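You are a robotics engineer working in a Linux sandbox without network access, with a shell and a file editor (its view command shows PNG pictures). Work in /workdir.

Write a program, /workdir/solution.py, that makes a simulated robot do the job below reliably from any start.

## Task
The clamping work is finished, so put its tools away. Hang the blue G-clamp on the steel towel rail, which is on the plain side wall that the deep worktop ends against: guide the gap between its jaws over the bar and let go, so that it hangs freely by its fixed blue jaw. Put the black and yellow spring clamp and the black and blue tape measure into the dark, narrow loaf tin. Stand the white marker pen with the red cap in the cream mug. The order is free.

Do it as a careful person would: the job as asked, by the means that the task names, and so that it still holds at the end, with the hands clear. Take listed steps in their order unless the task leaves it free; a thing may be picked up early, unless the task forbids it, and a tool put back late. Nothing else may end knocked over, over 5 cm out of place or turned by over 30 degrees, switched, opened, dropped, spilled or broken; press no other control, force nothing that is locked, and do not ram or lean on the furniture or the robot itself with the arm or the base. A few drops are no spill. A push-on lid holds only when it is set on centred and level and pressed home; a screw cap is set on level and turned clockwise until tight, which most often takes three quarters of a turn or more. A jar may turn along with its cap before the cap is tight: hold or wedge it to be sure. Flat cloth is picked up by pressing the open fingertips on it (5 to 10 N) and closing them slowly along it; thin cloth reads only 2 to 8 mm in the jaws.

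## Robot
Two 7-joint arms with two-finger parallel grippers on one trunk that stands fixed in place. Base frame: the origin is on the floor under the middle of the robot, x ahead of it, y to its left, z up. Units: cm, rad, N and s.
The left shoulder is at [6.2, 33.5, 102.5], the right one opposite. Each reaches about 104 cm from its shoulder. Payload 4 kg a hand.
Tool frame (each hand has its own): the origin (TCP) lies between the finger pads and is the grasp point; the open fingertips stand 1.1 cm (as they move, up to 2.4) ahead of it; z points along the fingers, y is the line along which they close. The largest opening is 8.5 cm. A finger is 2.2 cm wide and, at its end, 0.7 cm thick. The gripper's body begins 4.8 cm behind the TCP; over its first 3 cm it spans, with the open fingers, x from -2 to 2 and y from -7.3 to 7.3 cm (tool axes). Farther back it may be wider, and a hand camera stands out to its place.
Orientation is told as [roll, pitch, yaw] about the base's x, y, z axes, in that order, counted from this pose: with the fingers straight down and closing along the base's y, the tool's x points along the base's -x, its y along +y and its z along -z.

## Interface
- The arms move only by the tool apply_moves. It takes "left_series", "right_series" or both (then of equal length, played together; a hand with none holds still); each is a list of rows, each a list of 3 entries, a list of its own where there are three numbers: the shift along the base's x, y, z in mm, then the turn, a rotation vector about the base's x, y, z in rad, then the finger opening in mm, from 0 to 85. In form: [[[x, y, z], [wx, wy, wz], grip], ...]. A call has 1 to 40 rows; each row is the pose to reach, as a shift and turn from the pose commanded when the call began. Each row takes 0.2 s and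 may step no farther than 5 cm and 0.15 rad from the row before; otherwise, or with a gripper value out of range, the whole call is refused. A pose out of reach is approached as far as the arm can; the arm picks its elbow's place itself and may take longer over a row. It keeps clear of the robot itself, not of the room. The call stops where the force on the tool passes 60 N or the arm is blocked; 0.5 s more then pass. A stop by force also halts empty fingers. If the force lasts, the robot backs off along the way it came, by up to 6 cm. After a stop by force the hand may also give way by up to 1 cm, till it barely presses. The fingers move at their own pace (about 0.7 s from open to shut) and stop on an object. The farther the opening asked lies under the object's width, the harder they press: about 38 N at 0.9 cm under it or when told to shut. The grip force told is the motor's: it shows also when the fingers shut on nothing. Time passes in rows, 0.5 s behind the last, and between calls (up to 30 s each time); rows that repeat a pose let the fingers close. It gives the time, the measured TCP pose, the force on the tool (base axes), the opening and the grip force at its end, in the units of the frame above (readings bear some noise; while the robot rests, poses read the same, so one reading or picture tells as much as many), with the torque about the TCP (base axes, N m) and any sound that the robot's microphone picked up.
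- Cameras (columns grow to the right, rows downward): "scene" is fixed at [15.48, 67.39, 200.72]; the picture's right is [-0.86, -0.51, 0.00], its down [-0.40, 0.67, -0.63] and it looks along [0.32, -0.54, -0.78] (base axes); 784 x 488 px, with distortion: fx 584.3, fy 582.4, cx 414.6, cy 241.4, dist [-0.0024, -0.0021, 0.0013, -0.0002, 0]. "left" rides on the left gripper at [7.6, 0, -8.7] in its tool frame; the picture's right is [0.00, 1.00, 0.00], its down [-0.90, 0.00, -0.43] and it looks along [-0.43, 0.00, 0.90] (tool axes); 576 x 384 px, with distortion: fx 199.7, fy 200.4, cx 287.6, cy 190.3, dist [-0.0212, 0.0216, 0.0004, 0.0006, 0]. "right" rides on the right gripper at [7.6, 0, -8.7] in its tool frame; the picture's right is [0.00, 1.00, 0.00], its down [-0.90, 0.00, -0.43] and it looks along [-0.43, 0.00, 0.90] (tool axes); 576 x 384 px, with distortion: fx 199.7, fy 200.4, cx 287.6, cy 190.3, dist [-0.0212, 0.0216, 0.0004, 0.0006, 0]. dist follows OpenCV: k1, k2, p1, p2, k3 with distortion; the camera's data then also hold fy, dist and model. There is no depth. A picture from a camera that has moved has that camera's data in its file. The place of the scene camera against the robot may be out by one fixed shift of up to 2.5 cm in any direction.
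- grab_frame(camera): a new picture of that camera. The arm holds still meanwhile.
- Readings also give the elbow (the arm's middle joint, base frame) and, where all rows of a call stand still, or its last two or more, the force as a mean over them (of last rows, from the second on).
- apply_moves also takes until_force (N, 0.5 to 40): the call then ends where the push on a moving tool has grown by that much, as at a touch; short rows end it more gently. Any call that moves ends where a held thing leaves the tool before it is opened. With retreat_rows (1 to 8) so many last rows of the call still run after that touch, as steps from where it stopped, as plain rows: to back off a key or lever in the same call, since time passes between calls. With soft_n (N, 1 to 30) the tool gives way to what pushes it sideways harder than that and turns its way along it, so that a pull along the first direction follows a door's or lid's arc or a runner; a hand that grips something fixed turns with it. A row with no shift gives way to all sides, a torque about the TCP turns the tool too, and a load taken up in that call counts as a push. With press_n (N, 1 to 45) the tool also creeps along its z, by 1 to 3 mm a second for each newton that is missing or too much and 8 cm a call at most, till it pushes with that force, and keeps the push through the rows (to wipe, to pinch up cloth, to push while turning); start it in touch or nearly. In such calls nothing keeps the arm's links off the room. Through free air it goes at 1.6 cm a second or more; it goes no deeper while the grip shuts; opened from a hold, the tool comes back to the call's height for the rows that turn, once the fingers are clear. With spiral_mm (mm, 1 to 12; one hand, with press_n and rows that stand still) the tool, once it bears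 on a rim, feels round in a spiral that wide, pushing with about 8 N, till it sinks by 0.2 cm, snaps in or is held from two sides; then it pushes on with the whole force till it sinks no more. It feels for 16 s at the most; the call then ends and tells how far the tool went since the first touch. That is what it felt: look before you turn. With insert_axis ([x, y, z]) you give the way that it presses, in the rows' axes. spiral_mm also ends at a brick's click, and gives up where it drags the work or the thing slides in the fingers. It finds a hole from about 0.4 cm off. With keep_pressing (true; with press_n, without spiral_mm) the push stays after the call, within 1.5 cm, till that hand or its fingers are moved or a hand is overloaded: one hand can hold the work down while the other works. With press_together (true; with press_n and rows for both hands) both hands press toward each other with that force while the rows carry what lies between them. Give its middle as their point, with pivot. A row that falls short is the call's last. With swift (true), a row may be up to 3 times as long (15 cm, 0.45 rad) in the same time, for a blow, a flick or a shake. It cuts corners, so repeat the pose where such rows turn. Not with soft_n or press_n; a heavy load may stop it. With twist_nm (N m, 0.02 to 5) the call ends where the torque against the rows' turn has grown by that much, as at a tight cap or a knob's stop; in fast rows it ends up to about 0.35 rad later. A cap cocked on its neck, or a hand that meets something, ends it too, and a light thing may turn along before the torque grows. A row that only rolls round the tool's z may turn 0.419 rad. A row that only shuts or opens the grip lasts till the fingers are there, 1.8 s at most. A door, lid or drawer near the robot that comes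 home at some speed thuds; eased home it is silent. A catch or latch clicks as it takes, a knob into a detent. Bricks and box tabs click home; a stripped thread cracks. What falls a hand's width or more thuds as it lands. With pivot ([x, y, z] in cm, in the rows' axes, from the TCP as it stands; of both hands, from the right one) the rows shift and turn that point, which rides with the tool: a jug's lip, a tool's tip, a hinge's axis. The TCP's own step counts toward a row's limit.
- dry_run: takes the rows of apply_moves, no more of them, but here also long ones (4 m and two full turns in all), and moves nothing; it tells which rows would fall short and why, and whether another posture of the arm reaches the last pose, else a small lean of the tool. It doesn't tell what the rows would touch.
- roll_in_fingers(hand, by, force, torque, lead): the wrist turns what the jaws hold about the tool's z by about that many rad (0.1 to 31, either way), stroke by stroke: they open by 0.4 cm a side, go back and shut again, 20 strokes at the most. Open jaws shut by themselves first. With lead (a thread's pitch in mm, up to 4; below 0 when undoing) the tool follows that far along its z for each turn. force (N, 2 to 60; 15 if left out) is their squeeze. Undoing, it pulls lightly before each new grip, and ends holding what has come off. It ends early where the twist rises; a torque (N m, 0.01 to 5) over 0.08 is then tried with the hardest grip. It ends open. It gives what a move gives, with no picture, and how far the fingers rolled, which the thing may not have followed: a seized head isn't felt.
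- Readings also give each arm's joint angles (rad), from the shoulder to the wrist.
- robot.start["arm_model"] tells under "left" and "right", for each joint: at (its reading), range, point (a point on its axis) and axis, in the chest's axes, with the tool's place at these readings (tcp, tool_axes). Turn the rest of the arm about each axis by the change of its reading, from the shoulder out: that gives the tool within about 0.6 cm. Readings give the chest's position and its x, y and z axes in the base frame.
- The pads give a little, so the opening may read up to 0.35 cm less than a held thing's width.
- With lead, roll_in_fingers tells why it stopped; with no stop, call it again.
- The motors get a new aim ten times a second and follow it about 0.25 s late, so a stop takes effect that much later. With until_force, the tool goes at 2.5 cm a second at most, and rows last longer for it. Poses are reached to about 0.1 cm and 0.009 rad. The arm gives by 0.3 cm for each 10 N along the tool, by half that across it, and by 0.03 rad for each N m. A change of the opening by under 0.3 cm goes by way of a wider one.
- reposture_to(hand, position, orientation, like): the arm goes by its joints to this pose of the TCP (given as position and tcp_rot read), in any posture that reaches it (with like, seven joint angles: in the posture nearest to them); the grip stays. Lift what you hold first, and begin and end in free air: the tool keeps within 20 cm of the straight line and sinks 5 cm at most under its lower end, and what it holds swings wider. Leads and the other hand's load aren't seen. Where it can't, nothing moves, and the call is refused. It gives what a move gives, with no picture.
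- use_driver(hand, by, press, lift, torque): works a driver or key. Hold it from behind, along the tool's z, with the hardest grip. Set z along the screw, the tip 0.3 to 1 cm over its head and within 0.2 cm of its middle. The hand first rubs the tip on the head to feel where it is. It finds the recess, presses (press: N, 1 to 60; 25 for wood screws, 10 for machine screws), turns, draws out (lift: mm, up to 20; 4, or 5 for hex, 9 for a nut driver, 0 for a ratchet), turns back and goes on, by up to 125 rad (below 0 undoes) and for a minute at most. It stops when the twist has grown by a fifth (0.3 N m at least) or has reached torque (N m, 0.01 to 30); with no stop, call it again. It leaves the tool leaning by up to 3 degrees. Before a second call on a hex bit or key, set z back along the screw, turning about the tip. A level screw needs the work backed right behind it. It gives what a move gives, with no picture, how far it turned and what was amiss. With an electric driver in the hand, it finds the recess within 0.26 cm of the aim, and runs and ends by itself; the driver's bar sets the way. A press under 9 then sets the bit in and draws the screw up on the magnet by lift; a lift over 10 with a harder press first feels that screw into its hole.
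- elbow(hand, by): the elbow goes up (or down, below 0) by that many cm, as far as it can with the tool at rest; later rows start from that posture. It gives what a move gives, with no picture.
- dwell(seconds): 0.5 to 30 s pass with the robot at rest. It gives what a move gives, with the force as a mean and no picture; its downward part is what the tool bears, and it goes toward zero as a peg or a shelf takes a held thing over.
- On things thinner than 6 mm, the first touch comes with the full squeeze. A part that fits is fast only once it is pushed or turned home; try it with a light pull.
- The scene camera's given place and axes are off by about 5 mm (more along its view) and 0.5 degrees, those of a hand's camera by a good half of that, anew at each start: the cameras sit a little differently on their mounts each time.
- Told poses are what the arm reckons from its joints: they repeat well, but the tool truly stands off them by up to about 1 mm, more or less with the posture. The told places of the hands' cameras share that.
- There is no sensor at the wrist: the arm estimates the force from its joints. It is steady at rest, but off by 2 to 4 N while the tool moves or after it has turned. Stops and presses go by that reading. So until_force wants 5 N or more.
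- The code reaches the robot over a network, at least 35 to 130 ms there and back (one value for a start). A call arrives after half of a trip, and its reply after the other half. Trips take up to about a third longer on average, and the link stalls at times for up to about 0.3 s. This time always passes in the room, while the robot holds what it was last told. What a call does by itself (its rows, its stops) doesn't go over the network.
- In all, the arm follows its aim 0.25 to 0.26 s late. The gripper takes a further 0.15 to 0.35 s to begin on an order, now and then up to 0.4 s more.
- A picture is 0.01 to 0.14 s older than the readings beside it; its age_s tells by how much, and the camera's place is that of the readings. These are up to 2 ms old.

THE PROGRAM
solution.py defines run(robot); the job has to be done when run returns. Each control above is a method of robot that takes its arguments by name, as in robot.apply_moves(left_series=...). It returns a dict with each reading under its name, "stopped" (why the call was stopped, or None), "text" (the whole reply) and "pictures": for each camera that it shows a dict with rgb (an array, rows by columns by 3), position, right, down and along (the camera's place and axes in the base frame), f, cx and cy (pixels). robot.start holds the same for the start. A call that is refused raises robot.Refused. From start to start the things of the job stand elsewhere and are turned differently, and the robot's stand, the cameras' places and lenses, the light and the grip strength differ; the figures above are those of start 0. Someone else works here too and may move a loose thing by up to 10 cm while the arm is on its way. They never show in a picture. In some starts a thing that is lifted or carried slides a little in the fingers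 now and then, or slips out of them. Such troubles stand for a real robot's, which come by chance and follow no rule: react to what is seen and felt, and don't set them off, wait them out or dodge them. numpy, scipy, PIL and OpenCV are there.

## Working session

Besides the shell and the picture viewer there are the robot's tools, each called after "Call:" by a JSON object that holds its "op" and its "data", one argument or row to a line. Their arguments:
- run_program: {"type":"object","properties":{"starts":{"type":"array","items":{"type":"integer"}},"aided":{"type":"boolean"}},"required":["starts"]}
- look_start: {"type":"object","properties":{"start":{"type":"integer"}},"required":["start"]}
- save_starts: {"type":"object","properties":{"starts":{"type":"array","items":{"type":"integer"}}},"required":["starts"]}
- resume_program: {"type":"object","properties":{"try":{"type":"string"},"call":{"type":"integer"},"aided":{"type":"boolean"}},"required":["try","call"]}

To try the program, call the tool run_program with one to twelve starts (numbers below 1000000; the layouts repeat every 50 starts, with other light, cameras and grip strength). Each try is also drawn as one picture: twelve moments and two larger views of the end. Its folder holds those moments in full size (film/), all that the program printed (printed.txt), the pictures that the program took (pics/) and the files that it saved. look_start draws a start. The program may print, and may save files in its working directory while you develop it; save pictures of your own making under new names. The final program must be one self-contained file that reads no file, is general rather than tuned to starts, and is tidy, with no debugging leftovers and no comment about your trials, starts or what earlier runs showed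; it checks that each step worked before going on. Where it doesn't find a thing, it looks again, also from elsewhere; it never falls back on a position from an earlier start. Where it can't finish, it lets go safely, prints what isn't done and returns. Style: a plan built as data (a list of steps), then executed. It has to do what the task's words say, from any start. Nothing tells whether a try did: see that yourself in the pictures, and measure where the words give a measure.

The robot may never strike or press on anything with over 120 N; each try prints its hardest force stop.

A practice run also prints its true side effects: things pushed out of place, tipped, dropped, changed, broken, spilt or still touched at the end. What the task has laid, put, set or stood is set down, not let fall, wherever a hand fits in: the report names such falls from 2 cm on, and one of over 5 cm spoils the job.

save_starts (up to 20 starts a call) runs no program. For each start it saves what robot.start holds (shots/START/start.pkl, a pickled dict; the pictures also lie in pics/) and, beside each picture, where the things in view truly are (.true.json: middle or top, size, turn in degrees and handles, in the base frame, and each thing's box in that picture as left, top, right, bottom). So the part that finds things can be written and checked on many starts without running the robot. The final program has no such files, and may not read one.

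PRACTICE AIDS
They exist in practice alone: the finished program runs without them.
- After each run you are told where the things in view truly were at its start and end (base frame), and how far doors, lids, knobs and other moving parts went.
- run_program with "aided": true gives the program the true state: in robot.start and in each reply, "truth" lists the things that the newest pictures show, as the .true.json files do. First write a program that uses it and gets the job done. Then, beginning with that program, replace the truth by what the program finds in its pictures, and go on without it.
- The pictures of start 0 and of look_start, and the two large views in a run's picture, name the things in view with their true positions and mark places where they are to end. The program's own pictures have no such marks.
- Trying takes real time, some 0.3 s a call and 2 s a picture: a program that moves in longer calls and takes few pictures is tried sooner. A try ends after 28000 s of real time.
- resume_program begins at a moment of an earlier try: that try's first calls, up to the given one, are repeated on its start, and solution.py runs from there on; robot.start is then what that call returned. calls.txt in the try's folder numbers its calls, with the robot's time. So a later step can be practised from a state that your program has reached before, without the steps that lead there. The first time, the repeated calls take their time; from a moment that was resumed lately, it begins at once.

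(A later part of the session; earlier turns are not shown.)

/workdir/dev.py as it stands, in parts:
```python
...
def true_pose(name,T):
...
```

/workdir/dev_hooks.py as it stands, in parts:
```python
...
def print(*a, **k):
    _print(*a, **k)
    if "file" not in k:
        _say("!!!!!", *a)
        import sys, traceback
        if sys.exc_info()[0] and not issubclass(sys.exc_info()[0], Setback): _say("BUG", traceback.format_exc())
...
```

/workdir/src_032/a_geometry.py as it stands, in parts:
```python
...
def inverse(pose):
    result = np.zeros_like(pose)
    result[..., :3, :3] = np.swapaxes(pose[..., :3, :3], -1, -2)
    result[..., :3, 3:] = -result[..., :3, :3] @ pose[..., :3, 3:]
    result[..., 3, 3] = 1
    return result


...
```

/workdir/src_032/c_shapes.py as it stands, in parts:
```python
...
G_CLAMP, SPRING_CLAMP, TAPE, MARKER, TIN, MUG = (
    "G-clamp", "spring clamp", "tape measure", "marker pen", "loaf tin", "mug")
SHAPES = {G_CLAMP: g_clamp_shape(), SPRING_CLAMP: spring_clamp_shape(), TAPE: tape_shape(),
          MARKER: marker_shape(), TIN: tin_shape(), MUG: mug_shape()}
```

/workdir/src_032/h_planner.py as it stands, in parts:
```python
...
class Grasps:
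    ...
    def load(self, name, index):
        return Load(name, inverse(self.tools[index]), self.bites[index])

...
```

```bash
cd /workdir && sed -n 303,342p src/h_planner.py; cat dev_hooks.py; cat tp1.py; cat gmap.py; cat gseq.py; cat holds.py
```

```text
    def pick(self, name, home):
        """The best stroke to pick a thing up for its way home, if there is one, and the load that it gives."""
        goals, solids, rated, found = self.scene.goals(name, home), self.scene.solids(name), [], []
        self.onward.clear()
        for hand in HANDS:
            options, holds = self._pick_options(hand, name)
            holds.costs, postures = self._rate(hand, options, solids, np.arange(len(holds.costs)))
            rated.append((hand, options, holds, postures, np.argsort(holds.costs)[:min(120, np.isfinite(holds.costs).sum())]))
        for passing in (False, True):
            for hand, options, holds, postures, good in [each for each in rated if len(each[-1])]:
                totals = np.full(len(holds.costs), np.inf)
                if passing:
                    onward = np.minimum(*self._onward_costs(other(hand), name, home))
                    totals[good] = holds.costs[good] + self._passing_costs(name, holds[good], onward).min(axis=1)
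                else:
                    totals[good] = self._direct_costs(hand, name, goals, holds[good], each=False)
                stroke = next(self._strokes(hand, options, totals, postures), None)
                if stroke:
                    found.append((stroke, holds.load(name, stroke.index)))
            if any(stroke.cost < 2 * HANDOVER_COST for stroke, _ in found):
                break
        return min(found, key=lambda each: each[0].cost, default=(None, None))

    def _drag_options(self, hand, name, count=40000):
        """Strokes in which the shut fingers reach behind a part of a thing and draw it nearer along the worktop."""
        pose, shape, arm, fingers = self.scene.poses[name], SHAPES[name], self.rig.arms[hand], finger_balls(0.0)
        balance = carry(pose, np.array([shape.balance]))[0]
        ranges = np.array([(-1.4, 1.4), (6, 18), (-7, 7), (-2, 2), (-0.6, 0.6), (0, 1.1), (0, 4)])
        veer, length, behind, aside, heading, lean, quarter = self.random.uniform(*ranges.T, (count, len(ranges))).T
        line = shift(balance) @ turn(Z, np.arctan2(*(balance - arm.shoulder)[1::-1]) + veer)
        tools = line @ shift(np.c_[behind, aside, 0 * aside]) @ turn(Z, heading - veer) @ turn(Y, -lean) @ FINGERS_DOWN
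        tools = tools @ turn(Z, np.floor(quarter) * np.pi / 2) @ shift(-fingertip(0.0) * Z)
        tools[:, 2, 3] += WORKTOP + 0.3 - (carry(tools, fingers[:, :3])[..., 2] - fingers[:, 3]).min(axis=1)
        pulls = shift(-length[:, None] * line[:, :3, 0])
        ends = self._remoteness(pulls @ pose)
        costs = 0.25 * np.maximum(ends - EASY_REACH, 0) + self.scene.path_costs(name, pulls)
        costs += 0.5 * abs(aside) + 0.2 * np.maximum(behind, 0) + lean ** 2
        fair = np.flatnonzero(np.isfinite(costs) & (ends < self._remoteness(pose) - 4) & (arm.slack(arm.wrists(tools)) > 1.2))
        tools, pulls, costs, direction = tools[fair], pulls[fair], costs[fair], -line[fair, :3, 0]
        room = np.array([clearance(shift(each * direction) @ tools, fingers, shape.solids(pose), 1.0) for each in range(4)])


# ===== development hooks (not part of the final program) =====
import pickle as _pickle, time as _time, functools as _ft
np.set_printoptions(precision=2, suppress=True, linewidth=200)
_D = dict(n=0, log=open("trace.txt", "w"), recs=[], job=None)
def _say(*a):
    t = _D["job"].rig.readings.get("time_s", 0) if _D["job"] else 0
    print("%6.1f" % t, "%3d" % _time.process_time(), *a, file=_D["log"], flush=True)
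def _ps(P):
    return "None" if P is None else "(%.1f %.1f %.1f y%d)" % (*P[:3, 3], np.degrees(yaw_of(P)))
def _ss(s):
    return "%s m%.2f v%.2f o%.2f" % (_ps(s.pose), s.match, s.visible, s.outline)
def _hook(cls, name, after=None, before=None):
    f = getattr(cls, name)
    @_ft.wraps(f)
    def g(self, *a, **k):
        if before: before(self, *a, **k)
        r = f(self, *a, **k)
        try:
            if after: after(self, r, *a, **k)
        except Exception as e: _say("hook error", name, repr(e))
        return r
    setattr(cls, name, g)
def _state(job):
    return dict(poses=dict(job.scene.poses), homes=dict(job.scene.homes), rail=job.scene.rail, shift=job.rig.scene_shift.copy(),
                loads={h: (l.name, l.pose.copy()) for h, l in job.rig.loads.items()}, bites={h: l.bite for h, l in job.rig.loads.items()},
                readings={k: v for k, v in job.rig.readings.items() if k not in ("pictures", "arm_model", "text")})
def _dump():
    _pickle.dump(_D["recs"], open("recs.pkl", "wb"))
def _looked(rig, picture, camera, **k):
    if _D["recs"]: _D["recs"][-1]["after"] = _state(_D["job"])
    picture.tag = "#%d%s" % (len(_D["recs"]), camera[0])
    _D["recs"].append(dict(camera=camera, before=_state(_D["job"]), options=k, truth=_D.get("truth")))
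    _say("look", picture.tag, picture.eye.round(0)); _dump()
class _Spy:
    def __init__(s, robot): s._r = robot
    def __getattr__(s, n): return getattr(s._r, n)
    def reposture_to(s, **k):
        try: return s._r.reposture_to(**k)
        except s._r.Refused:
            rig = _D["job"].rig; _say("REFUSED", k["hand"], "from", rig.joints(k["hand"]).tolist(), "to", np.round(k["like"], 2).tolist(), "other", rig.joints(other(k["hand"])).tolist()); raise
    def dwell(s, **k):
        _say("   dwell after:", (_D["job"].rig.readings.get("stopped") or "")[:200]); return s._r.dwell(**k)
    def grab_frame(s, **k):
        r = s._r.grab_frame(**k); _D["truth"] = r.get("truth"); return r
_hook(Job, "__init__", before=lambda s, robot: None, after=lambda s, r, robot: (_D.update(job=s), _pickle.dump({k: v for k, v in robot.start.items() if k != "pictures"}, open("start.pkl", "wb"))))
_hook(Rig, "look", _looked)
def _called(rig, r, control, **k):
    h = k.get("hand") or ("left" if "left_series" in k else "right")
    _say("  ", control[:6], h[0], _ps(rig.tool(h)), "w%.2f/%d" % (rig.opening(h), rig.readings[h + "_gripper_force"]), "F", rig.force(h).round(0), (rig.readings.get("stopped") or "")[:90],
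         rig.readings.get("sound") or rig.readings.get("sounds") or "")
_hook(Rig, "_call", _called)
_hook(Eyes, "spot", lambda e, r, name, p, *a: _say("   spot", p.tag, name, _ss(r), "d%.2f" % (displacement(SHAPES[name], e.scene.poses[name], r.pose))))
_hook(Eyes, "scan", lambda e, r, p, pl: _say("   scan", p.tag, *[n[:2] + _ps(P) for n, P in e.scene.poses.items()]))
_hook(Eyes, "confirm", lambda e, r, name, ps, t: _say("   confirm", *[p.tag for p in ps], name, r))
def _hold(G):
    g = inverse(G); return "at%s z%s y%s" % ((g[:3, 3] + 1.5 * g[:3, 2]).round(1), g[:3, 2].round(2), g[:3, 1].round(2))
_hook(Eyes, "fit_load", lambda e, r, h, ps: _say("   fit_load", *[p.tag for p in ps], "d%.2f" % displacement(SHAPES[e.rig.loads[h].name], _D["was"], e.rig.loads[h].pose), _hold(e.rig.loads[h].pose)), before=lambda e, h, ps: _D.update(was=e.rig.loads[h].pose))
_hook(Eyes, "add_rail_view", lambda e, r, p, afresh: _say("   rail", p.tag, r, _ps(e.scene.rail), max(_D.pop("sups", [[0]]), key=sum)))
_hook(Eyes, "at_home", lambda e, r, n, h, p: _say("   at_home", p.tag, n, r, _ps(e.scene.poses.get(n)), _D.get("judged")))
_hook(Patch, "judge", lambda s, r, pose: _D.update(judged=_ss(r)))
_fr = fit_rail
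def fit_rail(views, pose):
    r = _fr(views, pose); _D.setdefault("sups", []).append(np.round(r[1], 2)); return r
def _st(s):
    return "None" if not s else "%s c%.1f lean%d w%.1f" % (s.hand, s.cost, np.degrees(np.arccos(np.clip(-s.keys[min(3, len(s.keys) - 1)][2, 2], -1, 1))), s.width)
_hook(Planner, "pick", lambda p, r, n, *a: _say("   best grasp", n, _st(r[0])))
_hook(Planner, "approach", lambda p, r, n, *a: _say("PICK", n, _st(r[0]), _hold(r[1].pose), 'bite%.2f' % r[1].bite) if r[1] else
      _say("DRAG", n, _st(r[0]), "from", _ps(p.scene.poses[n]), "to", _ps(r[0].keys[3] @ inverse(r[0].keys[2]) @ p.scene.poses[n]), "tip", (inverse(p.scene.poses[n]) @ r[0].keys[2] @ shift(0, 0, fingertip(0)))[:3, 3].round(1)))
_hook(Planner, "place", lambda p, r, h, home, *a: _say("PLACE", home, _st(r), _ps(r.keys[3] @ p.rig.loads[h].pose) if r else ""))
_hook(Planner, "handover", lambda p, r, *a, **k: _say("HANDOVER", _hold(r[2].pose) if r else None))
_hook(Planner, "viewpoint", lambda p, r, h, *a, **k: _say("   viewpoint", h, _st(r)))
_hook(Job, "carry_out", before=lambda j, step: _say("=====", step.title), after=lambda j, r, step: _say("=====", r))
_print = print
def print(*a, **k):
    _print(*a, **k)
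    if "file" not in k:
        _say("!!!!!", *a)
        import sys, traceback
        if sys.exc_info()[0] and not issubclass(sys.exc_info()[0], Setback): _say("BUG", traceback.format_exc())
_run = run
def run(robot):
    try:
        _run(_Spy(robot))
    finally:
        if _D["recs"]: _D["recs"][-1]["after"] = _state(_D["job"])
        _dump()
        _print("sim time %.0f" % _D["job"].rig.readings["time_s"], "pictures", len(_D["recs"]))
from lib import *
import warnings; warnings.simplefilter("ignore")
class Fake:
    Refused=RuntimeError
    def __init__(s,d): s.start=d
def setq(rig,h,q,w=None):
    P=rig.arms[h].chain(q)[2]; rig.readings[h+'_joint angles']=q; rig.readings[h+'_position']=P[:3,3]
    rig.readings[h+'_tcp_rot']=Rotation.from_matrix((P@FINGERS_DOWN)[:3,:3]).as_euler('xyz')
    if w is not None: rig.readings[h+'_gripper_width']=w
def lean(P): return int(round(np.degrees(np.arccos(np.clip(-P[2,2],-1,1)))))
def desc(G):
    g=inverse(G.pose); p=g[:3,3]+g[:3,2]*1.5; return '(%.1f,%.0f %s)'%(p[0],p[1],'xyz'[abs(g[:3,1]).argmax()])
def trial(s,jit=0,seed=0,only=None):
    d,T=load(s); rig=Rig(Fake(d)); sc=Scene(); rng=np.random.default_rng(seed)
    sc.poses={n:true_pose(n,T) for n in SHAPES if true_pose(n,T) is not None}
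    if MUG not in sc.poses: sc.poses[MUG]=sc.poses[TIN]@shift(-25,-8,0) if (sc.poses[TIN]@shift(-25,0,0))[1,3]>sc.poses[TIN][1,3] else sc.poses[TIN]@shift(25,8,0)
    for n in (only or []):
        if jit: a=rng.uniform(0,7); sc.poses[n]=shift(sc.poses[n][:3,3]+jit*np.array([np.cos(a),np.sin(a),0]))@turn(Z,rng.uniform(0,7))@shift(-sc.poses[n][:3,3])@sc.poses[n]
    sc.taken_from=dict(sc.poses); sc.last_seen=dict(sc.poses); sc.set_rail(true_pose('towel rail',T)); pl=Planner(rig,sc); out=[]; notes=[]
    def go(st):
        o=other(st.hand)
        r=pl.route(st.hand,st.posture)
        if r is None: raise Setback('route')
        if st.hand in rig.loads and rig.loads[st.hand].name==G_CLAMP:
            W=np.concatenate([np.linspace(a,b,15) for a,b in zip(r,r[1:])]); P=rig.arms[st.hand].chain(W)[2]@rig.loads[st.hand].pose
            N=EASY_SQUEEZE*np.sqrt(pl._present_grasp(st.hand).strain(SHAPES[G_CLAMP],P)); off=sc.exposure(P)>.5; D=-rig.arms[st.hand].chain(W)[2][:,2,2]; notes.append('N%d/%d,d%.1f,M%.1f'%(N.max(),N[off].max(initial=0),D[off].max(initial=0),np.sqrt(rig.arms[st.hand].overload(*rig.arms[st.hand].chain(W)[:2],7.).max())))
        setq(rig,st.hand,st.posture); return len(r)-2
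    for h in HANDS: go(pl.parked[h])
    for n,home in ((G_CLAMP,RAIL),(SPRING_CLAMP,TIN),(TAPE,TIN),(MARKER,MUG)):
        if only and n not in only: continue
        t0=time.time(); txt=n[:2]+':'
        try:
            st,G=pl.approach(n,home)
            while G is None: txt+='DRAG '; sc.poses[n]=st.keys[3]@inverse(st.keys[2])@sc.poses[n]; st,G=pl.approach(n,home)
            h=st.hand; v=go(st)
            txt+='%s%s l%d r%d c%.1f'%(h[0].upper(),desc(G),lean(st.keys[2]),np.degrees(abs(np.arcsin(st.keys[2][2,1]))),st.cost)+(' rear%d'%np.degrees(apart(st.keys[2],st.keys[5])[1]+.01)).replace(' rear0','')
            q=st.posture
            for K in st.keys: q=rig.arms[h].follow(q,K,8)[0]
            rig.loads[h]=G; txt+=' b%.2f'%G.bite; setq(rig,h,q,st.width); del sc.poses[n]
            for k in range(3):
                st=pl.place(h,home); lim=st.cost if st else np.inf
                ho=pl.handover(h,home,lim,k==1) if lim>HANDOVER_COST+1.5 and k<2 else None
                if not ho: break
                v+=go(ho[0]); setq(rig,other(h),rig.joints(other(h)),ho[1].opening); v+=go(ho[1]); del rig.loads[h]; setq(rig,h,rig.arms[h].follow(ho[0].posture,ho[0].keys[1])[0]); g=h; h=other(h)
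                rig.loads[h]=ho[2]; setq(rig,h,rig.arms[h].follow(ho[1].posture,ho[1].keys[1])[0],ho[1].width); v+=go(pl.parked[g]); txt+=' >%s%s e%.1f'%(h[0].upper(),desc(ho[2]),sc.exposure(ho[1].keys[1]@ho[2].pose))+'(%d,%d)'%tuple((inverse(sc.bench)@ho[1].keys[1]@ho[2].pose)[[0,2],3])
            if st is None: raise Setback('no place')
            v+=go(st); P=st.keys[3]@rig.loads[h].pose; sc.poses[n]=P; sc.homes[n]=home; del rig.loads[h]
            txt+=' put l%d c%.1f'%(lean(st.keys[3]),st.cost)+(' z%.1f'%(P[2,3]-90) if home==TIN else ' sk%d'%np.degrees(wrap(yaw_of(inverse(sc.rail)@P@turn(Z,np.pi/2))-np.pi/2)) if home==RAIL else '')
            if home==TIN: sc.poses[n]=flat(P[0,3],P[1,3],yaw_of(P),90.4)@SHAPES[n].rests[0]
            v+=go(pl.parked[h]); txt+=' v%d'%v
        except Setback as e: txt+=' FAIL '+str(e); rig.loads.clear(); [setq(rig,h,pl.parked[h].posture) for h in HANDS]
        out.append(txt+' %.0fs'%(time.time()-t0))
    print(s,*out,' '.join(notes),sep=' | ',flush=True)
if __name__=='__main__':
    only=[n for n in SHAPES if n[:2] in os.environ.get('ONLY','')]
    for s in map(int,sys.argv[1:]): trial(s,only=only,jit=float(os.environ.get('JIT',0)),seed=s+100*int(os.environ.get('SEED',0)))
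from tp1 import *
s=int(sys.argv[1]); d,T=load(s)
for along in map(float,sys.argv[2:]):
    rig=Rig(Fake(d)); sc=Scene()
    sc.poses={n:true_pose(n,T) for n in SHAPES if true_pose(n,T) is not None}
    sc.taken_from=dict(sc.poses); sc.last_seen=dict(sc.poses); sc.set_rail(true_pose('towel rail',T)); pl=Planner(rig,sc)
    G=sc.poses[G_CLAMP]; sc.poses={G_CLAMP:G}
    for h in HANDS: setq(rig,h,PARKED)
    P=shift(along*sc.bench[:3,1])@G
    rel=P[:3,3]-rig.arms['left'].shoulder; out=[]
    for yaw in range(0,360,30):
        sc.poses[G_CLAMP]=flat(P[0,3],P[1,3],np.arctan2(rel[1],rel[0])+np.radians(yaw))@SHAPES[G_CLAMP].rests[0]
        try: st,L=pl.pick(G_CLAMP,RAIL); out.append('%s%.1f/%d'%(st.hand[0],st.width,st.cost))
        except Setback: out.append('-')
    print(s,P[:2,3].round(0),'L%.0f R%.0f'%tuple(np.linalg.norm((P[:3,3]-rig.arms[h].shoulder)[:2]) for h in HANDS),*['%-8s'%o for o in out],flush=True)
import glob,re,sys
for f in sorted(glob.glob('runs/0[2-9]*/trace.txt')):
    if int(f[5:8])<int(sys.argv[1]) or f[5:8]=='031': continue
    out=[]; ing=False; other=0; F=0
    for l in open(f):
        if '===== ' in l and 'True' not in l and 'False' not in l: ing='hang' in l
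        if 'left the fingers' in l and '!!!!!' in l:
            if ing: out.append('DROP')
            else: other+=1
        m=re.search(r'w[\d.]+/(\d+)',l)
        if m: F=max(F,int(m[1]))
        if not ing: continue
        m=re.search(r'PICK G-clamp (\w)\w+ c([\d.]+) lean(\d+) w([\d.]+)',l)
        if m: out.append('%s%s/%s(l%s)'%(m[1],m[4],m[2],m[3]))
        m=re.search(r'(DRAG|TURN) G-clamp (\w)',l)
        if m: out.append(m[1]+m[2])
        m=re.search(r'HANDOVER at\[\s*([-\d.]+)\s+([-\d.]+)',l)
        if m: out.append('>'+('arm' if float(m[1])<-2 else 'spine' if float(m[2])>2.5 else 'all'))
        if 'at_home' in l and 'True' in l: out.append('OK')
        if '!!!!!' in l and 'left the' not in l and 'All the' not in l: out.append('!'+l.split(': ')[-1].strip()[4:34])
    print(f[5:-10],'F%d'%F,'od%d'%other,*out)
import glob,re,sys
rows=[]
for f in sorted(glob.glob('runs/0[1-9]*/trace.txt')):
    if int(f[5:8])<int(sys.argv[1]): continue
    L=open(f).read().split('\n'); cur=None
    def close(res):
        global cur
        if cur and cur['t0']: rows.append((cur['w'],int(cur['lean']),f[5:-10],cur['up'],'b'+cur['bite'],'c%s'%cur['c'],'F%d'%cur['F'],'%.0fs'%(cur['t1']-cur['t0']),res))
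        cur=None
    for i,l in enumerate(L):
        m=re.search(r'PICK G-clamp (\w+) c([\d.]+) lean(\d+) w([\d.]+) at\[(.*?)\] z\[(.*?)\].*?(bite([-\d.]+))?$',l)
        if m:
            close('?')
            cur=dict(h=m[1][0],c=m[2],lean=m[3],w=float(m[4]),bite=m[8] or '',t0=None,F=0,up='flipped' if float(m[6].split()[2])>0 else ''); continue
        if 'PICK' in l: close('?')
        if not cur: continue
        m=re.search(r'(apply_|repost) (\w) \(([-\d. ]+) y.*?w([\d.]+)/(\d+)',l)
        if m and m[2]==cur['h']:
            if int(m[5])>10 and float(m[4])>.6:
                if cur['t0'] is None: cur['t0']=float(l.split()[0])
                cur['t1']=float(l.split()[0]); cur['F']=max(cur['F'],int(m[5]))
            elif cur['t0'] and int(m[5])<1: close('DROP z'+m[3].split()[2] if any('left the fingers' in x for x in L[i:i+4]) else 'ok')
for r in sorted(rows): print(*r)
```

```bash
cd /workdir && cat src/f_rig.py && cat src/i_eyes.py && python3 gseq.py 28 | tail -50
```

```text
# ------------------------------------------------------ working the robot

@dataclass
class Load:
    """A thing in a hand, its pose in the tool's frame, and how far the fingertips reach past where they pinch it."""
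    name: str
    pose: np.ndarray
    bite: float


class Dropped(Setback):
    def __init__(self, name, pose):
        super().__init__(f"the {name} left the fingers")
        self.name, self.pose = name, pose


class Rig:
    """The robot's controls and readings, in poses and centimetres."""

    def __init__(self, robot):
        self.robot, self.readings = robot, dict(robot.start)
        chest = np.array(robot.start["chest position"], float)
        self.arms = {hand: Arm(robot.start["arm_model"][hand], chest) for hand in HANDS}
        self.grips = {hand: WIDE_OPEN for hand in HANDS}
        self.loads = {}
        self.scene_shift = np.zeros(3)

    def tool(self, hand):
        pose = shift(self.readings[f"{hand}_position"])
        pose[:3, :3] = Rotation.from_euler("xyz", self.readings[f"{hand}_tcp_rot"]).as_matrix()
        return pose @ FINGERS_DOWN

    def joints(self, hand):
        return np.array(self.readings[f"{hand}_joint angles"], float)

    def opening(self, hand):
        return float(np.clip(self.readings[f"{hand}_gripper_width"], 0, WIDE_OPEN))

    def force(self, hand):
        return np.array(self.readings[f"{hand}_ft_force"], float)

    def held(self, hand):
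        return self.tool(hand) @ self.loads[hand].pose

    def weight(self, hand):
        return SHAPES[self.loads[hand].name].weight if hand in self.loads else 0.0

    def burden(self, hand):
        """Balls around a hand and what it holds, in the tool's frame."""
        load = self.loads.get(hand)
        held = [carry_balls(load.pose, SHAPES[load.name].balls)] if load else []
        return np.vstack([hand_balls(self.opening(hand))] + held)

    def cluster(self, hand):
        """The room that an arm takes up, with its hand and load."""
        return Cluster(np.vstack([self.arms[hand].balls(self.joints(hand)), carry_balls(self.tool(hand), self.burden(hand))]))

    def look(self, camera, masking_loads=False):
        """A new picture, in which the robot, and if wished what it holds, is marked as blocking the view."""
        data = dict(self.robot.grab_frame(camera=camera)["pictures"][camera])
        if camera == "scene":
            data["position"] = data["position"] + self.scene_shift
        balls = [self.arms[hand].balls(self.joints(hand)) for hand in HANDS]
        balls += [carry_balls(self.tool(hand), hand_outline(self.opening(hand))) for hand in HANDS]
        if masking_loads:
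            balls += [carry_balls(self.held(hand), SHAPES[load.name].balls + [0, 0, 0, 0.7]) for hand, load in self.loads.items()]
        return Picture(data, np.vstack(balls))

    def _call(self, control, **arguments):
        """Uses a control and tells whether it was stopped; notices a load that is gone."""
        try:
            reply = getattr(self.robot, control)(**arguments)
        except self.robot.Refused as refusal:
            raise Refusal(f"the robot refused a move ({refusal})") from refusal
        self.readings.update(reply)
        if reply["stopped"] and self.loads:
            self.readings.update(self.robot.dwell(seconds=0.8))
        for hand, load in list(self.loads.items()):
            if self.opening(hand) < 0.6:
                pose = self.held(hand)
                del self.loads[hand]
                self.set_grip(hand, 2.0)
                raise Dropped(load.name, pose)
        return bool(reply["stopped"])

    def set_grip(self, hand, opening):
        if opening != self.grips[hand]:
            self.grips[hand] = opening
            self._call("apply_moves", **{f"{hand}_series": [[[0, 0, 0], [0, 0, 0], 10 * opening]] * 2})

    def slide(self, hand, poses, step=2.0, touch=None):
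        """Moves in straight lines through the poses and tells whether a touch of so many newtons ended it."""
        start = self.tool(hand)
        way = np.concatenate([between(a, b, step, 0.08) for a, b in zip([start, *poses], poses)])
        offsets, vectors = twist(start, way)
        rows = [[(10 * offset).tolist(), vector.tolist(), 10 * self.grips[hand]] for offset, vector in zip(offsets, vectors)]
        stopped = self._call("apply_moves", **{f"{hand}_series": rows}, **({"until_force": touch} if touch else {}))
        if not (stopped and touch):
            self._expect(hand, poses[-1])
        return stopped

    def swing(self, hand, postures, end):
        """Goes by the joints through the postures, in pieces short enough to keep to the checked way."""
        arm, way = self.arms[hand], []
        for a, b in zip(postures, postures[1:]):
            distance = apart(*arm.chain(np.array([a, b]))[2])[0]
            way += list(np.linspace(a, b, 2 + int(max(abs(b - a).max() / 1.0, distance / 30)))[1:])
        while way:
            origin, posture = self.tool(hand), self.joints(hand)
            pose = arm.chain(way[0])[2] if way[1:] else end
            try:
                if self._reposture(hand, pose, way[0]):
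                    self._reposture(hand, origin, posture)
                    raise Setback(f"the {hand} arm was stopped on its way and went back")
            except Refusal:
                if abs(way[0] - posture).max() > 0.15:
                    way.insert(0, (posture + way[0]) / 2)
                    continue
                self.slide(hand, [pose])
            self._expect(hand, pose)
            del way[0]

    def _reposture(self, hand, pose, posture):
        m = pose @ FINGERS_DOWN
        angles = [np.arctan2(m[2, 1], m[2, 2]), np.arctan2(-m[2, 0], np.hypot(m[0, 0], m[1, 0])), yaw_of(m)]
        return self._call("reposture_to", hand=hand, position=pose[:3, 3].tolist(),
                          orientation=[float(angle) for angle in angles], like=posture.tolist())

    def _expect(self, hand, pose):
        """Makes sure that a hand is at a pose, giving it a moment to settle."""
        for _ in range(3):
            distance, angle = apart(self.tool(hand), pose)
            if distance < 1.2 and angle < 0.1:
                return
            self._call("dwell", seconds=0.8)
        raise Blocked(f"the {hand} hand ended {distance:.1f} cm and {angle:.2f} rad off its aim")


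# ------------------------------------------------------------ keeping watch

SEEK_ORDER = [G_CLAMP, MUG, SPRING_CLAMP, TAPE, TIN, MARKER]
WITHIN_REACH = np.array([(x, y) for x in (15, 45, 75, 105) for y in range(-105, 106, 30)
                         if 15 < np.hypot(x - 6, abs(y) - 33) < 100], float)
SURE = 0.45
CLEAR_LEAD = 0.35
NEAREST_LOOK = {TIN: 23.0}


class Eyes:
    """Brings the scene and the loads up to date from pictures."""

    def __init__(self, rig, scene):
        self.rig, self.scene = rig, scene
        self.rail_views = []

    def others(self, name):
        held = [(SHAPES[load.name], self.rig.held(hand)) for hand, load in self.rig.loads.items() if load.name != name]
        return self.scene.others(name) + held

    def expected(self, name, picture):
        """How well a picture bears out the pose in which a thing is thought to rest."""
        pose = self.scene.poses[name]
        return close_patch(picture, SHAPES[name], pose, self.others(name)).judge(pose)

    def spot(self, name, picture, lead=0.05):
        """The match for a resting thing where it is thought to be, unless one nearby is better by the lead."""
        shape, pose, others = SHAPES[name], self.scene.poses[name], self.others(name)
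        there, near = settle(shape, picture, pose, others), seek(shape, picture, [pose[:2, 3]], 13, others)
        if name in self.scene.taken_from:
            there, near = (prop_up(shape, picture, each, others) for each in (there, near))
        return near if near.pose is not None and near.rank > there.rank + lead else there

    def scan(self, picture, places):
        """Seeks the things that are missing around the places, and fits them again among their neighbours."""
        held = [load.name for load in self.rig.loads.values()]
        missing = [name for name in SEEK_ORDER if name not in self.scene.poses and name not in held]
        for name in missing * 2:
            if name in self.scene.poses:
                sighting = settle(SHAPES[name], picture, self.scene.poses[name], self.others(name))
            else:
                sighting = seek(SHAPES[name], picture, places, 16, self.others(name))
            if sighting.merit > SURE and self.scene.on_worktop(sighting.pose[:2, 3]):
                self.scene.move(name, sighting.pose)

    def refresh(self, picture, reach=50, whole=0.85):
        """Fixes the loose things that a hand's camera sees whole and from above, and tells their names.

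        whole is the share of a thing that has to show. A poorer view counts only where it shows that a thing has been moved.
        """
        fixed = []
        for name in [name for name in SEEK_ORDER if name in self.scene.poses and name not in self.scene.homes]:
            pose = self.scene.poses[name]
            line = picture.eye - carry(pose, SHAPES[name].centre[None])[0]
            if NEAREST_LOOK.get(name, 0) < np.linalg.norm(line) < reach:
                sighting = self.spot(name, picture)
                if sighting.visible > whole and sighting.merit > SURE and unit(line)[2] > 0.74:
                    self.scene.move(name, sighting.pose)
                    self.scene.doubted.discard(name)
                    fixed.append(name)
                elif (sighting.merit > SURE and displacement(SHAPES[name], pose, sighting.pose) > 3
                      and sighting.rank > self.expected(name, picture).rank + 0.25):
                    self.scene.move(name, sighting.pose)
                    self.scene.doubted.add(name)
        return fixed

    def confirm(self, name, pictures, tolerance):
        """Whether a resting thing is where it is thought to be; None if no picture shows that place well."""
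        pose = self.scene.poses[name]
        views = [(self.expected(name, picture), picture) for picture in pictures
                 if np.linalg.norm(picture.eye - pose[:3, 3]) > NEAREST_LOOK.get(name, 0)]
        expected, picture = max(views, key=lambda view: view[0].visible, default=(Sighting(), None))
        if expected.visible < 0.55:
            return None
        sighting = self.spot(name, picture, CLEAR_LEAD)
        offset = (sighting.pose - pose)[:3, 3]
        across = np.linalg.norm(np.cross(offset, unit(picture.eye - pose[:3, 3])))
        stays = max(across, np.linalg.norm(offset) / 2.5) < tolerance or sighting.rank < expected.rank + 0.1
        return bool(stays and sighting.match > 0.3)

    def fit_load(self, hand, pictures):
        """Finds how a held thing sits in the fingers. It can slide and turn between the pads; a heavy one can also twist them."""
        load, tool = self.rig.loads[hand], self.rig.tool(hand)
        shape, believed = SHAPES[load.name], self.rig.held(hand)
        pads = tool @ shift(0, 0, fingertip(self.rig.opening(hand)) - 0.8)
        turns, freedoms = turn(Y, np.radians([0, -15, 15, -35, 35, -60, 60, -90, 90])), [0, 2, 4]
        if shape.weight > 3:
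            turns, freedoms = np.concatenate([turns, turn(X, np.radians([-20, 20, -45, 45, -80, 80]))]), [0, 2, 4, 3, 5]
        seeds = pads @ turns @ inverse(pads) @ believed
        patches = [close_patch(picture, shape, seeds[:3], self.others(load.name)) for picture in pictures]

        def score(pose):
            slip, angle = apart(inverse(pads) @ pose @ inverse(believed) @ pads, np.eye(4))
            return sum(patch.fit(pose) for patch in patches) - shape.radius * (0.08 * slip ** 2 + 0.5 * angle ** 2)

        pose = max((polish(score, seed, pads, freedoms[:4]) for seed in seeds), key=score)
        pose = polish(score, pose, pads, freedoms, step=0.4)
        if score(pose) > score(believed) + 0.1 * shape.radius:
            load.pose = inverse(tool) @ pose

    def add_rail_view(self, picture, afresh):
        """Fits the rail to this and the earlier views, and tells whether this one bears it out."""
        views = self.rail_views + [RailView(picture)]
        results = [fit_rail(views, self.scene.rail)] if self.scene.rail is not None else []
        if afresh:
            joints = [self.rig.arms[hand].chain(self.rig.joints(hand))[0] for hand in HANDS]
            results.append(find_rail(views, np.vstack(joints + [pose[:3, 3] for pose in self.scene.poses.values()])))
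        pose, supports = max(results, key=lambda result: sum(result[1]))
        if supports[-1] > SURE:
            near = [view for view in views if np.linalg.norm(view.picture.eye - pose[:3, 3]) < 75]
            self.rail_views = near[-4:] if len(near) > 1 else views
            self.scene.set_rail(pose)
        return supports[-1] > SURE

    def at_home(self, name, home, picture):
        """Whether a picture shows the thing at home; if so, its pose there is noted."""
        self.refresh(picture)
        shape, others = SHAPES[name], self.others(name)
        if home == TIN:
            sighting = seek(shape, picture, [self.scene.poses[TIN][:2, 3]], 10, others, WORKTOP + TIN_FLOOR)
            tin = SHAPES[TIN].parts[0].box.at(self.scene.poses[TIN])
            inside = sighting.pose is not None and tin.distance(carry(sighting.pose, shape.middles)).max() < 1
        else:
            seeds = self.scene.settled_poses(name, home)
            patch = close_patch(picture, shape, seeds, others)
            seed = max(seeds, key=patch.fit)
            patch = close_patch(picture, shape, seed, others)
            sighting = patch.judge(polish(lambda pose: patch.fit(pose) - 0.2 * displacement(shape, seed, pose) ** 2,
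                                          seed, seed, list(range(6)), step=0.4))
            inside = displacement(shape, seed, sighting.pose) < 4
        if not (inside and sighting.merit > 0.25):
            return False
        self.scene.poses[name], self.scene.homes[name] = sighting.pose, home
        return True
028_start10 F25 od1 l7.7/10.3(l12) !G-clamp is no longer where it  l2.3/11.5(l45) >all OK
028_start17 F29 od0 r2.3/8.0(l45) OK
028_start2 F22 od1 r2.3/15.4(l33) >spine >all OK
028_start21 F29 od0 r2.3/7.9(l21) OK
028_start24 F21 od0 l7.7/9.7(l12) !G-clamp is no longer where it  l7.7/9.8(l0) >arm OK
028_start3 F25 od0 r7.7/9.8(l0) DROP l2.3/10.1(l45) OK
028_start30 F44 od0 r2.3/8.0(l28) !G-clamp is no longer where it  r2.3/10.4(l27) OK
028_start35 F33 od0 l2.3/8.1(l36) OK
028_start36 F22 od0 r7.7/11.0(l24) OK
028_start37 F40 od0 r2.3/7.9(l45) !right hand ended 3.1 cm and 0. !right arm was stopped on its w !right arm was stopped on its w !right arm was stopped on its w !right arm was stopped on its w
028_start52 F29 od0 r2.3/15.2(l33) >spine >all OK
028_start7 F25 od0 l7.7/7.2(l0) !G-clamp is no longer where it  l7.7/7.2(l0) >arm OK
029_start37 F40 od0
030_start102 F23 od0 r2.3/15.4(l33) !right hand met something 2.0 c r2.3/16.0(l33) !right hand met something 1.9 c r7.7/16.6(l36) >spine >all OK
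030_start107 F26 od0 l7.7/9.8(l0) !G-clamp is no longer where it  l7.7/9.7(l0) >arm OK
030_start131 F41 od0 l7.7/13.1(l36) >arm OK
030_start37 F40 od0 r2.3/7.9(l45) OK
030_start50 F36 od0 r7.7/13.8(l24) >arm OK
030_start51 F22 od0 l2.3/19.3(l30) !G-clamp is no longer where it  !rasp of the G-clamp leads to t !rasp of the G-clamp leads to t !rasp of the G-clamp leads to t !rasp of the G-clamp leads to t !rasp of the G-clamp leads to t !rasp of the G-clamp leads to t !rasp of the G-clamp leads to t !rasp of the G-clamp leads to t !rasp of the G-clamp leads to t !rasp of the G-clamp leads to t !rasp of the G-clamp leads to t !rasp of the G-clamp leads to t !rasp of the G-clamp leads to t !rasp of the G-clamp leads to t
030_start55 F43 od0 l7.7/11.5(l24) DROP l7.7/12.6(l24) >arm DROP !rasp of the G-clamp leads to t !rasp of the G-clamp leads to t !rasp of the G-clamp leads to t !rasp of the G-clamp leads to t !rasp of the G-clamp leads to t !rasp of the G-clamp leads to t !rasp of the G-clamp leads to t !rasp of the G-clamp leads to t !rasp of the G-clamp leads to t !rasp of the G-clamp leads to t !rasp of the G-clamp leads to t !rasp of the G-clamp leads to t !rasp of the G-clamp leads to t
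030_start63 F20 od1 r2.2/21.4(l36) >arm DROP l7.7/10.2(l12) DROP l7.7/10.2(l0) DROP l2.3/10.0(l21) >spine !right hand has no way to the t l7.7/11.7(l12) DROP l7.7/12.0(l12) >arm OK
030_start67 F43 od0 r2.3/7.9(l45) OK
030_start70 F40 od0 l7.7/13.4(l36) >arm OK
030_start83 F44 od0 l2.2/16.4(l37) >arm OK
030_start86 F24 od0 r7.7/11.1(l24) OK
032_start101 F26 od1 DRAGl r2.3/9.8(l33) OK
032_start105 F29 od0 l7.7/11.7(l24) >arm OK
032_start113 F33 od1 DRAGr l7.7/12.9(l36) !left hand met something 2.0 cm l7.7/13.5(l36) >arm OK
032_start117 F28 od0 r2.3/7.8(l45) OK
032_start120 F41 od0 l7.7/13.8(l36) >arm OK
032_start133 F38 od1 l7.7/13.7(l36) >arm DROP !G-clamp was not found !G-clamp was not found !G-clamp was not found
032_start137 F33 od0 r2.3/8.1(l45) OK
032_start152 F42 od0 r2.3/15.3(l33) >spine >all !right hand has no way to the t >spine >all OK
032_start51 F22 od0 DRAGl r2.3/9.5(l33) >spine >all OK
032_start55 F43 od1 l7.7/11.9(l24) DROP l7.7/12.5(l24) >arm DROP r2.3/10.2(l42) OK
032_start63 F20 od0 DRAGl l7.7/10.3(l12) >arm DROP l7.7/11.4(l12) DROP l7.7/12.3(l12) >arm OK
032_start83 F44 od0 DRAGl l7.7/10.0(l12) >arm OK
```

```bash
cd /workdir && python3 holds.py 19 | awk '{print}' | cut -c1-90 | column -c 200 | head -70; cat ed.py; cat lib.py | head -40; cat g40.sh; cat tdrag.py
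```

```text
def sub(p,*pairs):
    s=open(p).read()
    for a,b in pairs:
        assert a in s,(p,a)
        s=s.replace(a,b)
    open(p,'w').write(s)
def cut(p,a,b,new):
    s=open(p).read(); i=s.index(a); j=s.index(b,i) if b else len(s); open(p,'w').write(s[:i]+new+s[j:])
import glob,time,sys
for f in sorted(glob.glob('/workdir/src/*.py')): exec(compile(open(f).read(),f,'exec'))
from dev import *
from mont import mont
np.set_printoptions(precision=2,suppress=True,linewidth=200)
def toolpose(d,h):
    P=shift(d[h+'_position']); P[:3,:3]=Rotation.from_euler('xyz',d[h+'_tcp_rot']).as_matrix(); return P@FINGERS_DOWN
def arms_of(d): return {h:Arm(d['arm_model'][h],np.array(d['chest position'])) for h in HANDS}
def balls_of(d,arms): return np.vstack([np.vstack([arms[h].balls(np.array(d[h+'_joint angles'])),carry_balls(toolpose(d,h),hand_outline(d[h+'_gripper_width']))]) for h in HANDS])
def overlay(c,items,k=2,cover=None):
    c=dict(c); c.update(f=c['f']*k,fy=c['fy']*k,cx=c['cx']*k+(k-1)/2,cy=c['cy']*k+(k-1)/2); im=cv2.resize(c['rgb'][...,::-1],None,fx=k,fy=k,interpolation=cv2.INTER_CUBIC)
    for n,P,col in items:
        S=SHAPES[n]; L=np.zeros(im.shape[:2],np.uint8); W=carry(P,S.corners)
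        if ((W-c['position'])@c['along']).min()<1: continue
        uv=np.clip(proj(c,W),-5000,5000); dep=np.linalg.norm(carry(P,S.middles)-c['position'],axis=1)
        for i in np.argsort(-dep):
            cl=S.parts[i].colour
            cv2.fillConvexPoly(L,cv2.convexHull((uv[S.spans[i]:S.spans[i+1]]*16).astype(np.int32)),1+S.colours.index(cl.split()[-1]) if cl else 9,shift=4)
        im[cv2.morphologyEx(L,cv2.MORPH_GRADIENT,np.ones((2,2)))>0]=col
    if cover is not None:
        L=cv2.resize((cover<900).astype(np.uint8),im.shape[1::-1],interpolation=0); im[cv2.morphologyEx(L,cv2.MORPH_GRADIENT,np.ones((2,2)))>0]=(255,0,255)
    return im
def perr(n,P,Q):
    a=np.degrees(apart(P,Q)[1])
    if SHAPES[n].symmetric: a=min(a,180-a)
    return P[:2,3]-Q[:2,3],a
export OMP_NUM_THREADS=1 OPENBLAS_NUM_THREADS=1; (python tp1.py $(seq 0 2 39) > /tmp/a.txt 2>&1 & python tp1.py $(seq 1 2 39) > /tmp/b.txt 2>&1; wait); sort -n -s /tmp/a.txt /tmp/b.txt
from tp1 import *
def best_drag(pl,name):
    drags=[]
    for hand in HANDS:
        o=pl._drag_options(hand,name); t,p=pl._rate(hand,o,pl.scene.solids(name))
        drags+=islice(pl._strokes(hand,o,t,p),1); print('   ',hand,np.isfinite(o.costs).sum(),np.isfinite(t).sum(),end='')
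    return min(drags,key=lambda d:d.cost,default=None)
name=[n for n in SHAPES if n[:2]==os.environ.get('ONLY','G-')][0]
for s in map(int,sys.argv[1:]):
    d,T=load(s); rng=np.random.default_rng(s)
    for k in range(6):
        rig=Rig(Fake(d)); sc=Scene()
        sc.poses={n:true_pose(n,T) for n in SHAPES if true_pose(n,T) is not None}
        sc.last_seen=dict(sc.poses); sc.set_rail(true_pose('towel rail',T)); pl=Planner(rig,sc)
        for h in HANDS: setq(rig,h,PARKED)
        G=sc.poses[G_CLAMP]; loc=inverse(sc.bench)@G
        if name!=G_CLAMP: del sc.poses[G_CLAMP]
        P=sc.bench@shift(rng.uniform(0,14),loc[1,3]-rng.uniform(0,16),0)
        sc.poses[name]=P=flat(P[0,3],P[1,3],rng.uniform(0,7))@SHAPES[name].rests[0]
        t0=time.time(); st=best_drag(pl,name)
        print(' | %d far%.0f d%.0f'%(s,pl._remoteness(P),(inverse(sc.bench)@P)[0,3]),end=' ')
        if st:
            E=st.keys[3]@inverse(st.keys[2])@P; tip=(inverse(P)@st.keys[2]@shift(0,0,fingertip(0)))[:3,3]
            print(st.hand,'c%.1f lean%d'%(st.cost,lean(st.keys[2])),'tip',tip.round(1),'pull',(inverse(P)@E)[:2,3].round(0),'-> far%.0f d%.0f'%(pl._remoteness(E),(inverse(sc.bench)@E)[0,3]),'%.1fs'%(time.time()-t0))
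        else: print('NONE')bash: column: command not found
```

```bash
cd /workdir && cat src/b_robot.py | sed -n 1,176p; cat > lane.py <<'E'
from lib import *
rows=[]
for s in range(40):
    d,T=load(s); P={n:true_pose(n,T) for n in SHAPES if true_pose(n,T) is not None}
    R=true_pose('towel rail',T); dp={n:abs((inverse(R)@p)[0,3]) for n,p in P.items()}
    v=np.array(list(dp.values())); rows.append((v.min(),v.mean(),np.median(v),(v.min()+v.max())/2,dp[G_CLAMP],len(v)))
rows=np.array(rows); print(rows.mean(0),rows.std(0),rows.min(0),rows.max(0),sep='\n')
E
python3 lane.py
```

```text
# ------------------------------------------------------- the robot's shape

CAMERA_IN_TOOL = np.array([[0, -0.903, -0.43, 7.6], [1, 0, 0, 0], [0, -0.43, 0.903, -8.7], [0, 0, 0, 1]])
HAND_BODY = np.array([
    [0, 1.2, -6.6, 1.9], [0, -1.2, -6.6, 1.9], [0, 1.9, -8.6, 2.3], [0, -1.9, -8.6, 2.3],
    [0, 0, -12.3, 4.3], [0, 0, -16, 4.0], [0, 0, -20, 4.0], [0, 0, -24.5, 4.4],
    [8.1, 0, -10, 2.5], [-4.3, 0, -10.3, 2.8],
    [6, -3.3, -15.3, 2.4], [6, 0, -15.3, 2.4], [6, 3.3, -15.3, 2.4]])
TRUNK = [Box(shift(4.5, 0, 71), (13, 47, 3)), Box(shift(-4, 0, 112), (3, 3, 40)), Box(shift(-3, 0, 155), (7, 13, 9))]
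WIDE_OPEN = 8.5


def fingertip(opening):
    """How far the fingertips stand ahead of the TCP; the linkage swings them forward as it shuts."""
    return np.sqrt(5.75 ** 2 - (opening / 2 - 0.57) ** 2) - 3.3


def finger_joints(opening):
    """Places (y, z) of one finger's tip, knuckle and crank."""
    tip, inner = fingertip(opening), opening / 2
    swing = np.arctan2(tip + 3.3, inner - 0.57) - 0.99
    return np.array([[inner, tip], [inner + 2.5, tip - 5.1], [3.06 + 3.17 * np.cos(swing), 3.17 * np.sin(swing) - 8.35]])


def finger_balls(opening, spacing=1.3):
    """Balls along the edges of both fingers and their linkages."""
    tip, knuckle, crank = finger_joints(opening)
    outlines = [(1.1, 0.0, [tip - [0, 3.7], tip]),
                (1.1, 0.0, [tip + [0.7, 0], tip + [0.7, -0.3]]),
                (0.6, 0.55, [tip + [0.8, -1.2], tip + [0.8, -4.0]]),
                (1.1, 0.65, [tip + [1.3, -4.5], knuckle]),
                (1.3, 0.7, [knuckle, crank])]
    return np.vstack([beads([[sx * half, sy * y, z] for y, z in line], radius, spacing)
                      for half, radius, line in outlines for sx in (-1, 1) for sy in (-1, 1)])


def hand_balls(opening):
    """A few generous balls around the whole hand."""
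    tip, knuckle, crank = finger_joints(opening)
    line = [tip + [0.4, -0.8], tip + [0.8, -3.8], knuckle - [0.5, 0], crank]
    return np.vstack([beads([[0, side * y, z] for y, z in line], 1.4, 1.9) for side in (-1, 1)] + [HAND_BODY])


def hand_outline(opening):
    """Balls that fill what the hand can hide from a camera."""
    palm = [beads([[1.3, -2.6, z], [1.3, 2.6, z]], 1.1, 0.7) for z in (-5.5, -6.5)]
    return np.vstack([finger_balls(opening, 0.6) * [0.55, 1, 1, 0.55] + [0, 0, 0, 0.55], HAND_BODY] + palm)


class Arm:
    """Kinematics of one arm; every method works on whole arrays of postures or poses."""

    SWIVELS = np.radians(np.arange(-90, 91, 15))
    LINKS = [(1, 3, 0.2, 6.0), (1, 3, 0.4, 5.5), (1, 3, 0.6, 5.5), (1, 3, 0.8, 6.0), (1, 3, 1.0, 7.0),
             (3, 5, 0.25, 6.0), (3, 5, 0.5, 5.0), (3, 5, 0.75, 5.0), (3, 5, 1.0, 6.0)]
    RADII = np.array([link[3] for link in LINKS])
    # The arm's own weight as it bears on elbow, wrist and TCP, and the moment that the shoulder holds with ease.
    WEIGHTS = np.array([19.4, 19.0, 10.3])
    STRENGTH = 3300.0

    def __init__(self, model, chest):
        self.points = np.array(model["point"] + [model["tcp"]], float)
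        self.axes = unit(model["axis"])
        self.low, self.high = np.array(model["range"]).T
        tool = np.array(model["tool_axes"]).T
        for i, angle in enumerate(model["at"]):
            back = turn(self.axes[i], -angle)[:3, :3]
            self.points[i + 1:] = (self.points[i + 1:] - self.points[i]) @ back.T + self.points[i]
            self.axes[i + 1:] = self.axes[i + 1:] @ back.T
            tool = back @ tool
        self.points += chest
        self.tool = Rotation.from_matrix(tool).as_matrix()
        self.shoulder = np.r_[self.points[0, :2], self.points[1, 2]]
        self.upper, self.fore, self.hand = np.diff(self.points[[1, 3, 5, 7], 2])
        self.sense = np.sign(self.axes.sum(axis=1))

    def chain(self, q):
        """Joint places, joint axes and tool pose."""
        rotation = np.broadcast_to(np.eye(3), q.shape[:-1] + (3, 3))
        places, axes = [np.broadcast_to(self.points[0], q.shape[:-1] + (3,))], []
        for i in range(7):
            axes.append(rotation @ self.axes[i])
            rotation = rotation @ turn(self.axes[i], q[..., i])[..., :3, :3]
            places.append(places[-1] + rotation @ (self.points[i + 1] - self.points[i]))
        pose = shift(places[-1])
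        pose[..., :3, :3] = rotation @ self.tool
        return np.stack(places, axis=-2), np.stack(axes, axis=-2), pose

    def links(self, places):
        """Centres of the balls that cover the arm from shoulder to wrist."""
        return np.stack([(1 - share) * places[..., a, :] + share * places[..., b, :]
                         for a, b, share, _ in self.LINKS], axis=-2)

    def balls(self, q):
        """Balls that fill the arm from its mount to its wrist."""
        places = self.chain(q)[0]
        return beads([places[1] - 28 * Z, places[1], places[3], places[5]], 5.6, 5.0)

    def own_gap(self, places, poses, balls):
        """Least distance of balls that ride on the tool from this arm's own upper arm."""
        offsets = carry(poses, balls[:, :3]) - places[..., 1:2, :]
        direction = unit(places[..., 3:4, :] - places[..., 1:2, :])
        along = (offsets * direction).sum(axis=-1, keepdims=True).clip(0, self.upper)
        return (np.linalg.norm(offsets - along * direction, axis=-1) - balls[:, 3]).min(axis=-1) - 6.0

    def overload(self, places, axes, weight):
        """Cost of a posture in which the shoulder may sag with a weight in the hand."""
        levers = np.cross(places[..., [3, 5, 7], :] - places[..., 1:2, :], Z)
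        moment = abs((((self.WEIGHTS + weight * Z) @ levers) * axes[..., 1, :]).sum(axis=-1))
        return (np.maximum(moment - self.STRENGTH, 0) / 100) ** 2

    def drawn_in(self, poses, weight):
        """The poses, brought as near as they must be for the shoulder to hold up a weight."""
        out = (poses[:, :3, 3] - self.shoulder) * [1, 1, 0]
        excess = np.linalg.norm(out, axis=1) - self.STRENGTH / (self.WEIGHTS @ [0.4, 0.72, 1] + weight)
        return shift(-np.maximum(excess, 0)[:, None] * unit(out)) @ poses

    def wrists(self, poses):
        return poses[..., :3, 3] - self.hand * poses[..., :3, 2]

    def slack(self, wrists):
        """How far each wrist is from being too far from, or too near to, the shoulder."""
        span = np.linalg.norm(wrists - self.shoulder, axis=-1)
        return np.minimum(self.upper + self.fore - span, span - 25.0)

    def eased(self, poses):
        """The poses, leant outward just enough to be within easy reach."""
        axes = unit(np.cross(poses[:, :3, 3] - self.shoulder, Z))
        poses = poses.copy()
        for _ in range(5):
            lean = spin(0.06 * axes * (self.slack(self.wrists(poses)) < 2.5)[:, None])
            poses[:, :3, :3] = lean[:, :3, :3] @ poses[:, :3, :3]
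        return poses

    def margin(self, q):
        """Least angle left to a joint's end."""
        return np.minimum(q - self.low, self.high - q).min(axis=-1)

    def postures(self, poses):
        """Approximate postures for each pose: every elbow swivel, shoulder flip and wrist flip."""
        poses = poses[:, None]
        line = self.wrists(poses) - self.shoulder
        span = np.linalg.norm(line, axis=-1, keepdims=True)
        line = line / span
        rise = np.arccos(np.clip((self.upper ** 2 + span ** 2 - self.fore ** 2) / (2 * self.upper * span), -1, 1))
        bend = np.arccos(np.clip((span ** 2 - self.upper ** 2 - self.fore ** 2) / (2 * self.upper * self.fore), -1, 1))
        side = unit(np.cross(line, Z))
        out = np.cos(self.SWIVELS)[:, None] * np.cross(side, line) + np.sin(self.SWIVELS)[:, None] * side
        upper, hinge = np.cos(rise) * line + np.sin(rise) * out, np.cross(out, line)
        shoulder = np.stack([np.cross(hinge, upper), hinge, upper], axis=-1)
        forearm = shoulder @ turn(Y, bend[..., 0])[..., :3, :3]
        wrist = np.swapaxes(forearm, -1, -2) @ poses[..., :3, :3] @ self.tool.T
        bend = np.broadcast_to(bend, upper.shape[:-1] + (1,))
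        branches = [np.concatenate([self._euler(shoulder, a), bend, self._euler(wrist, b)], axis=-1)
                    for a in (1, -1) for b in (1, -1)]
        return wrap(np.concatenate(branches, axis=1) * self.sense)

    @staticmethod
    def _euler(m, sign):
        return np.stack([np.arctan2(sign * m[..., 1, 2], sign * m[..., 0, 2]),
                         sign * np.arccos(np.clip(m[..., 2, 2], -1, 1)),
                         np.arctan2(sign * m[..., 2, 1], -sign * m[..., 2, 0])], axis=-1)

    def follow(self, q, poses, rounds=4):
        """The postures nearest to q that reach the poses, and whether they do."""
        for _ in range(rounds):
            places, axes, pose = self.chain(q)
            offset, vector = twist(pose, poses)
            jacobian = np.concatenate([np.cross(axes, places[..., 7:, :] - places[..., :7, :]) / 30, axes], axis=-1)
            error = np.concatenate([offset / 30, vector], axis=-1)[..., None]
            normal = np.swapaxes(jacobian, -1, -2) @ jacobian + 1e-3 * np.eye(6)
            q = q + np.clip((jacobian @ np.linalg.solve(normal, error))[..., 0], -0.4, 0.4)
        distance, angle = apart(self.chain(q)[2], poses)
        return q, (distance < 0.25) & (angle < 0.02)
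[39.35 46.11 45.25 46.76 46.73  5.9 ]
[1.44 1.19 1.94 0.74 1.55 0.3 ]
[36.49 43.81 41.3  45.25 43.63  5.  ]
[43.42 49.19 49.05 48.68 49.99  6.  ]
```

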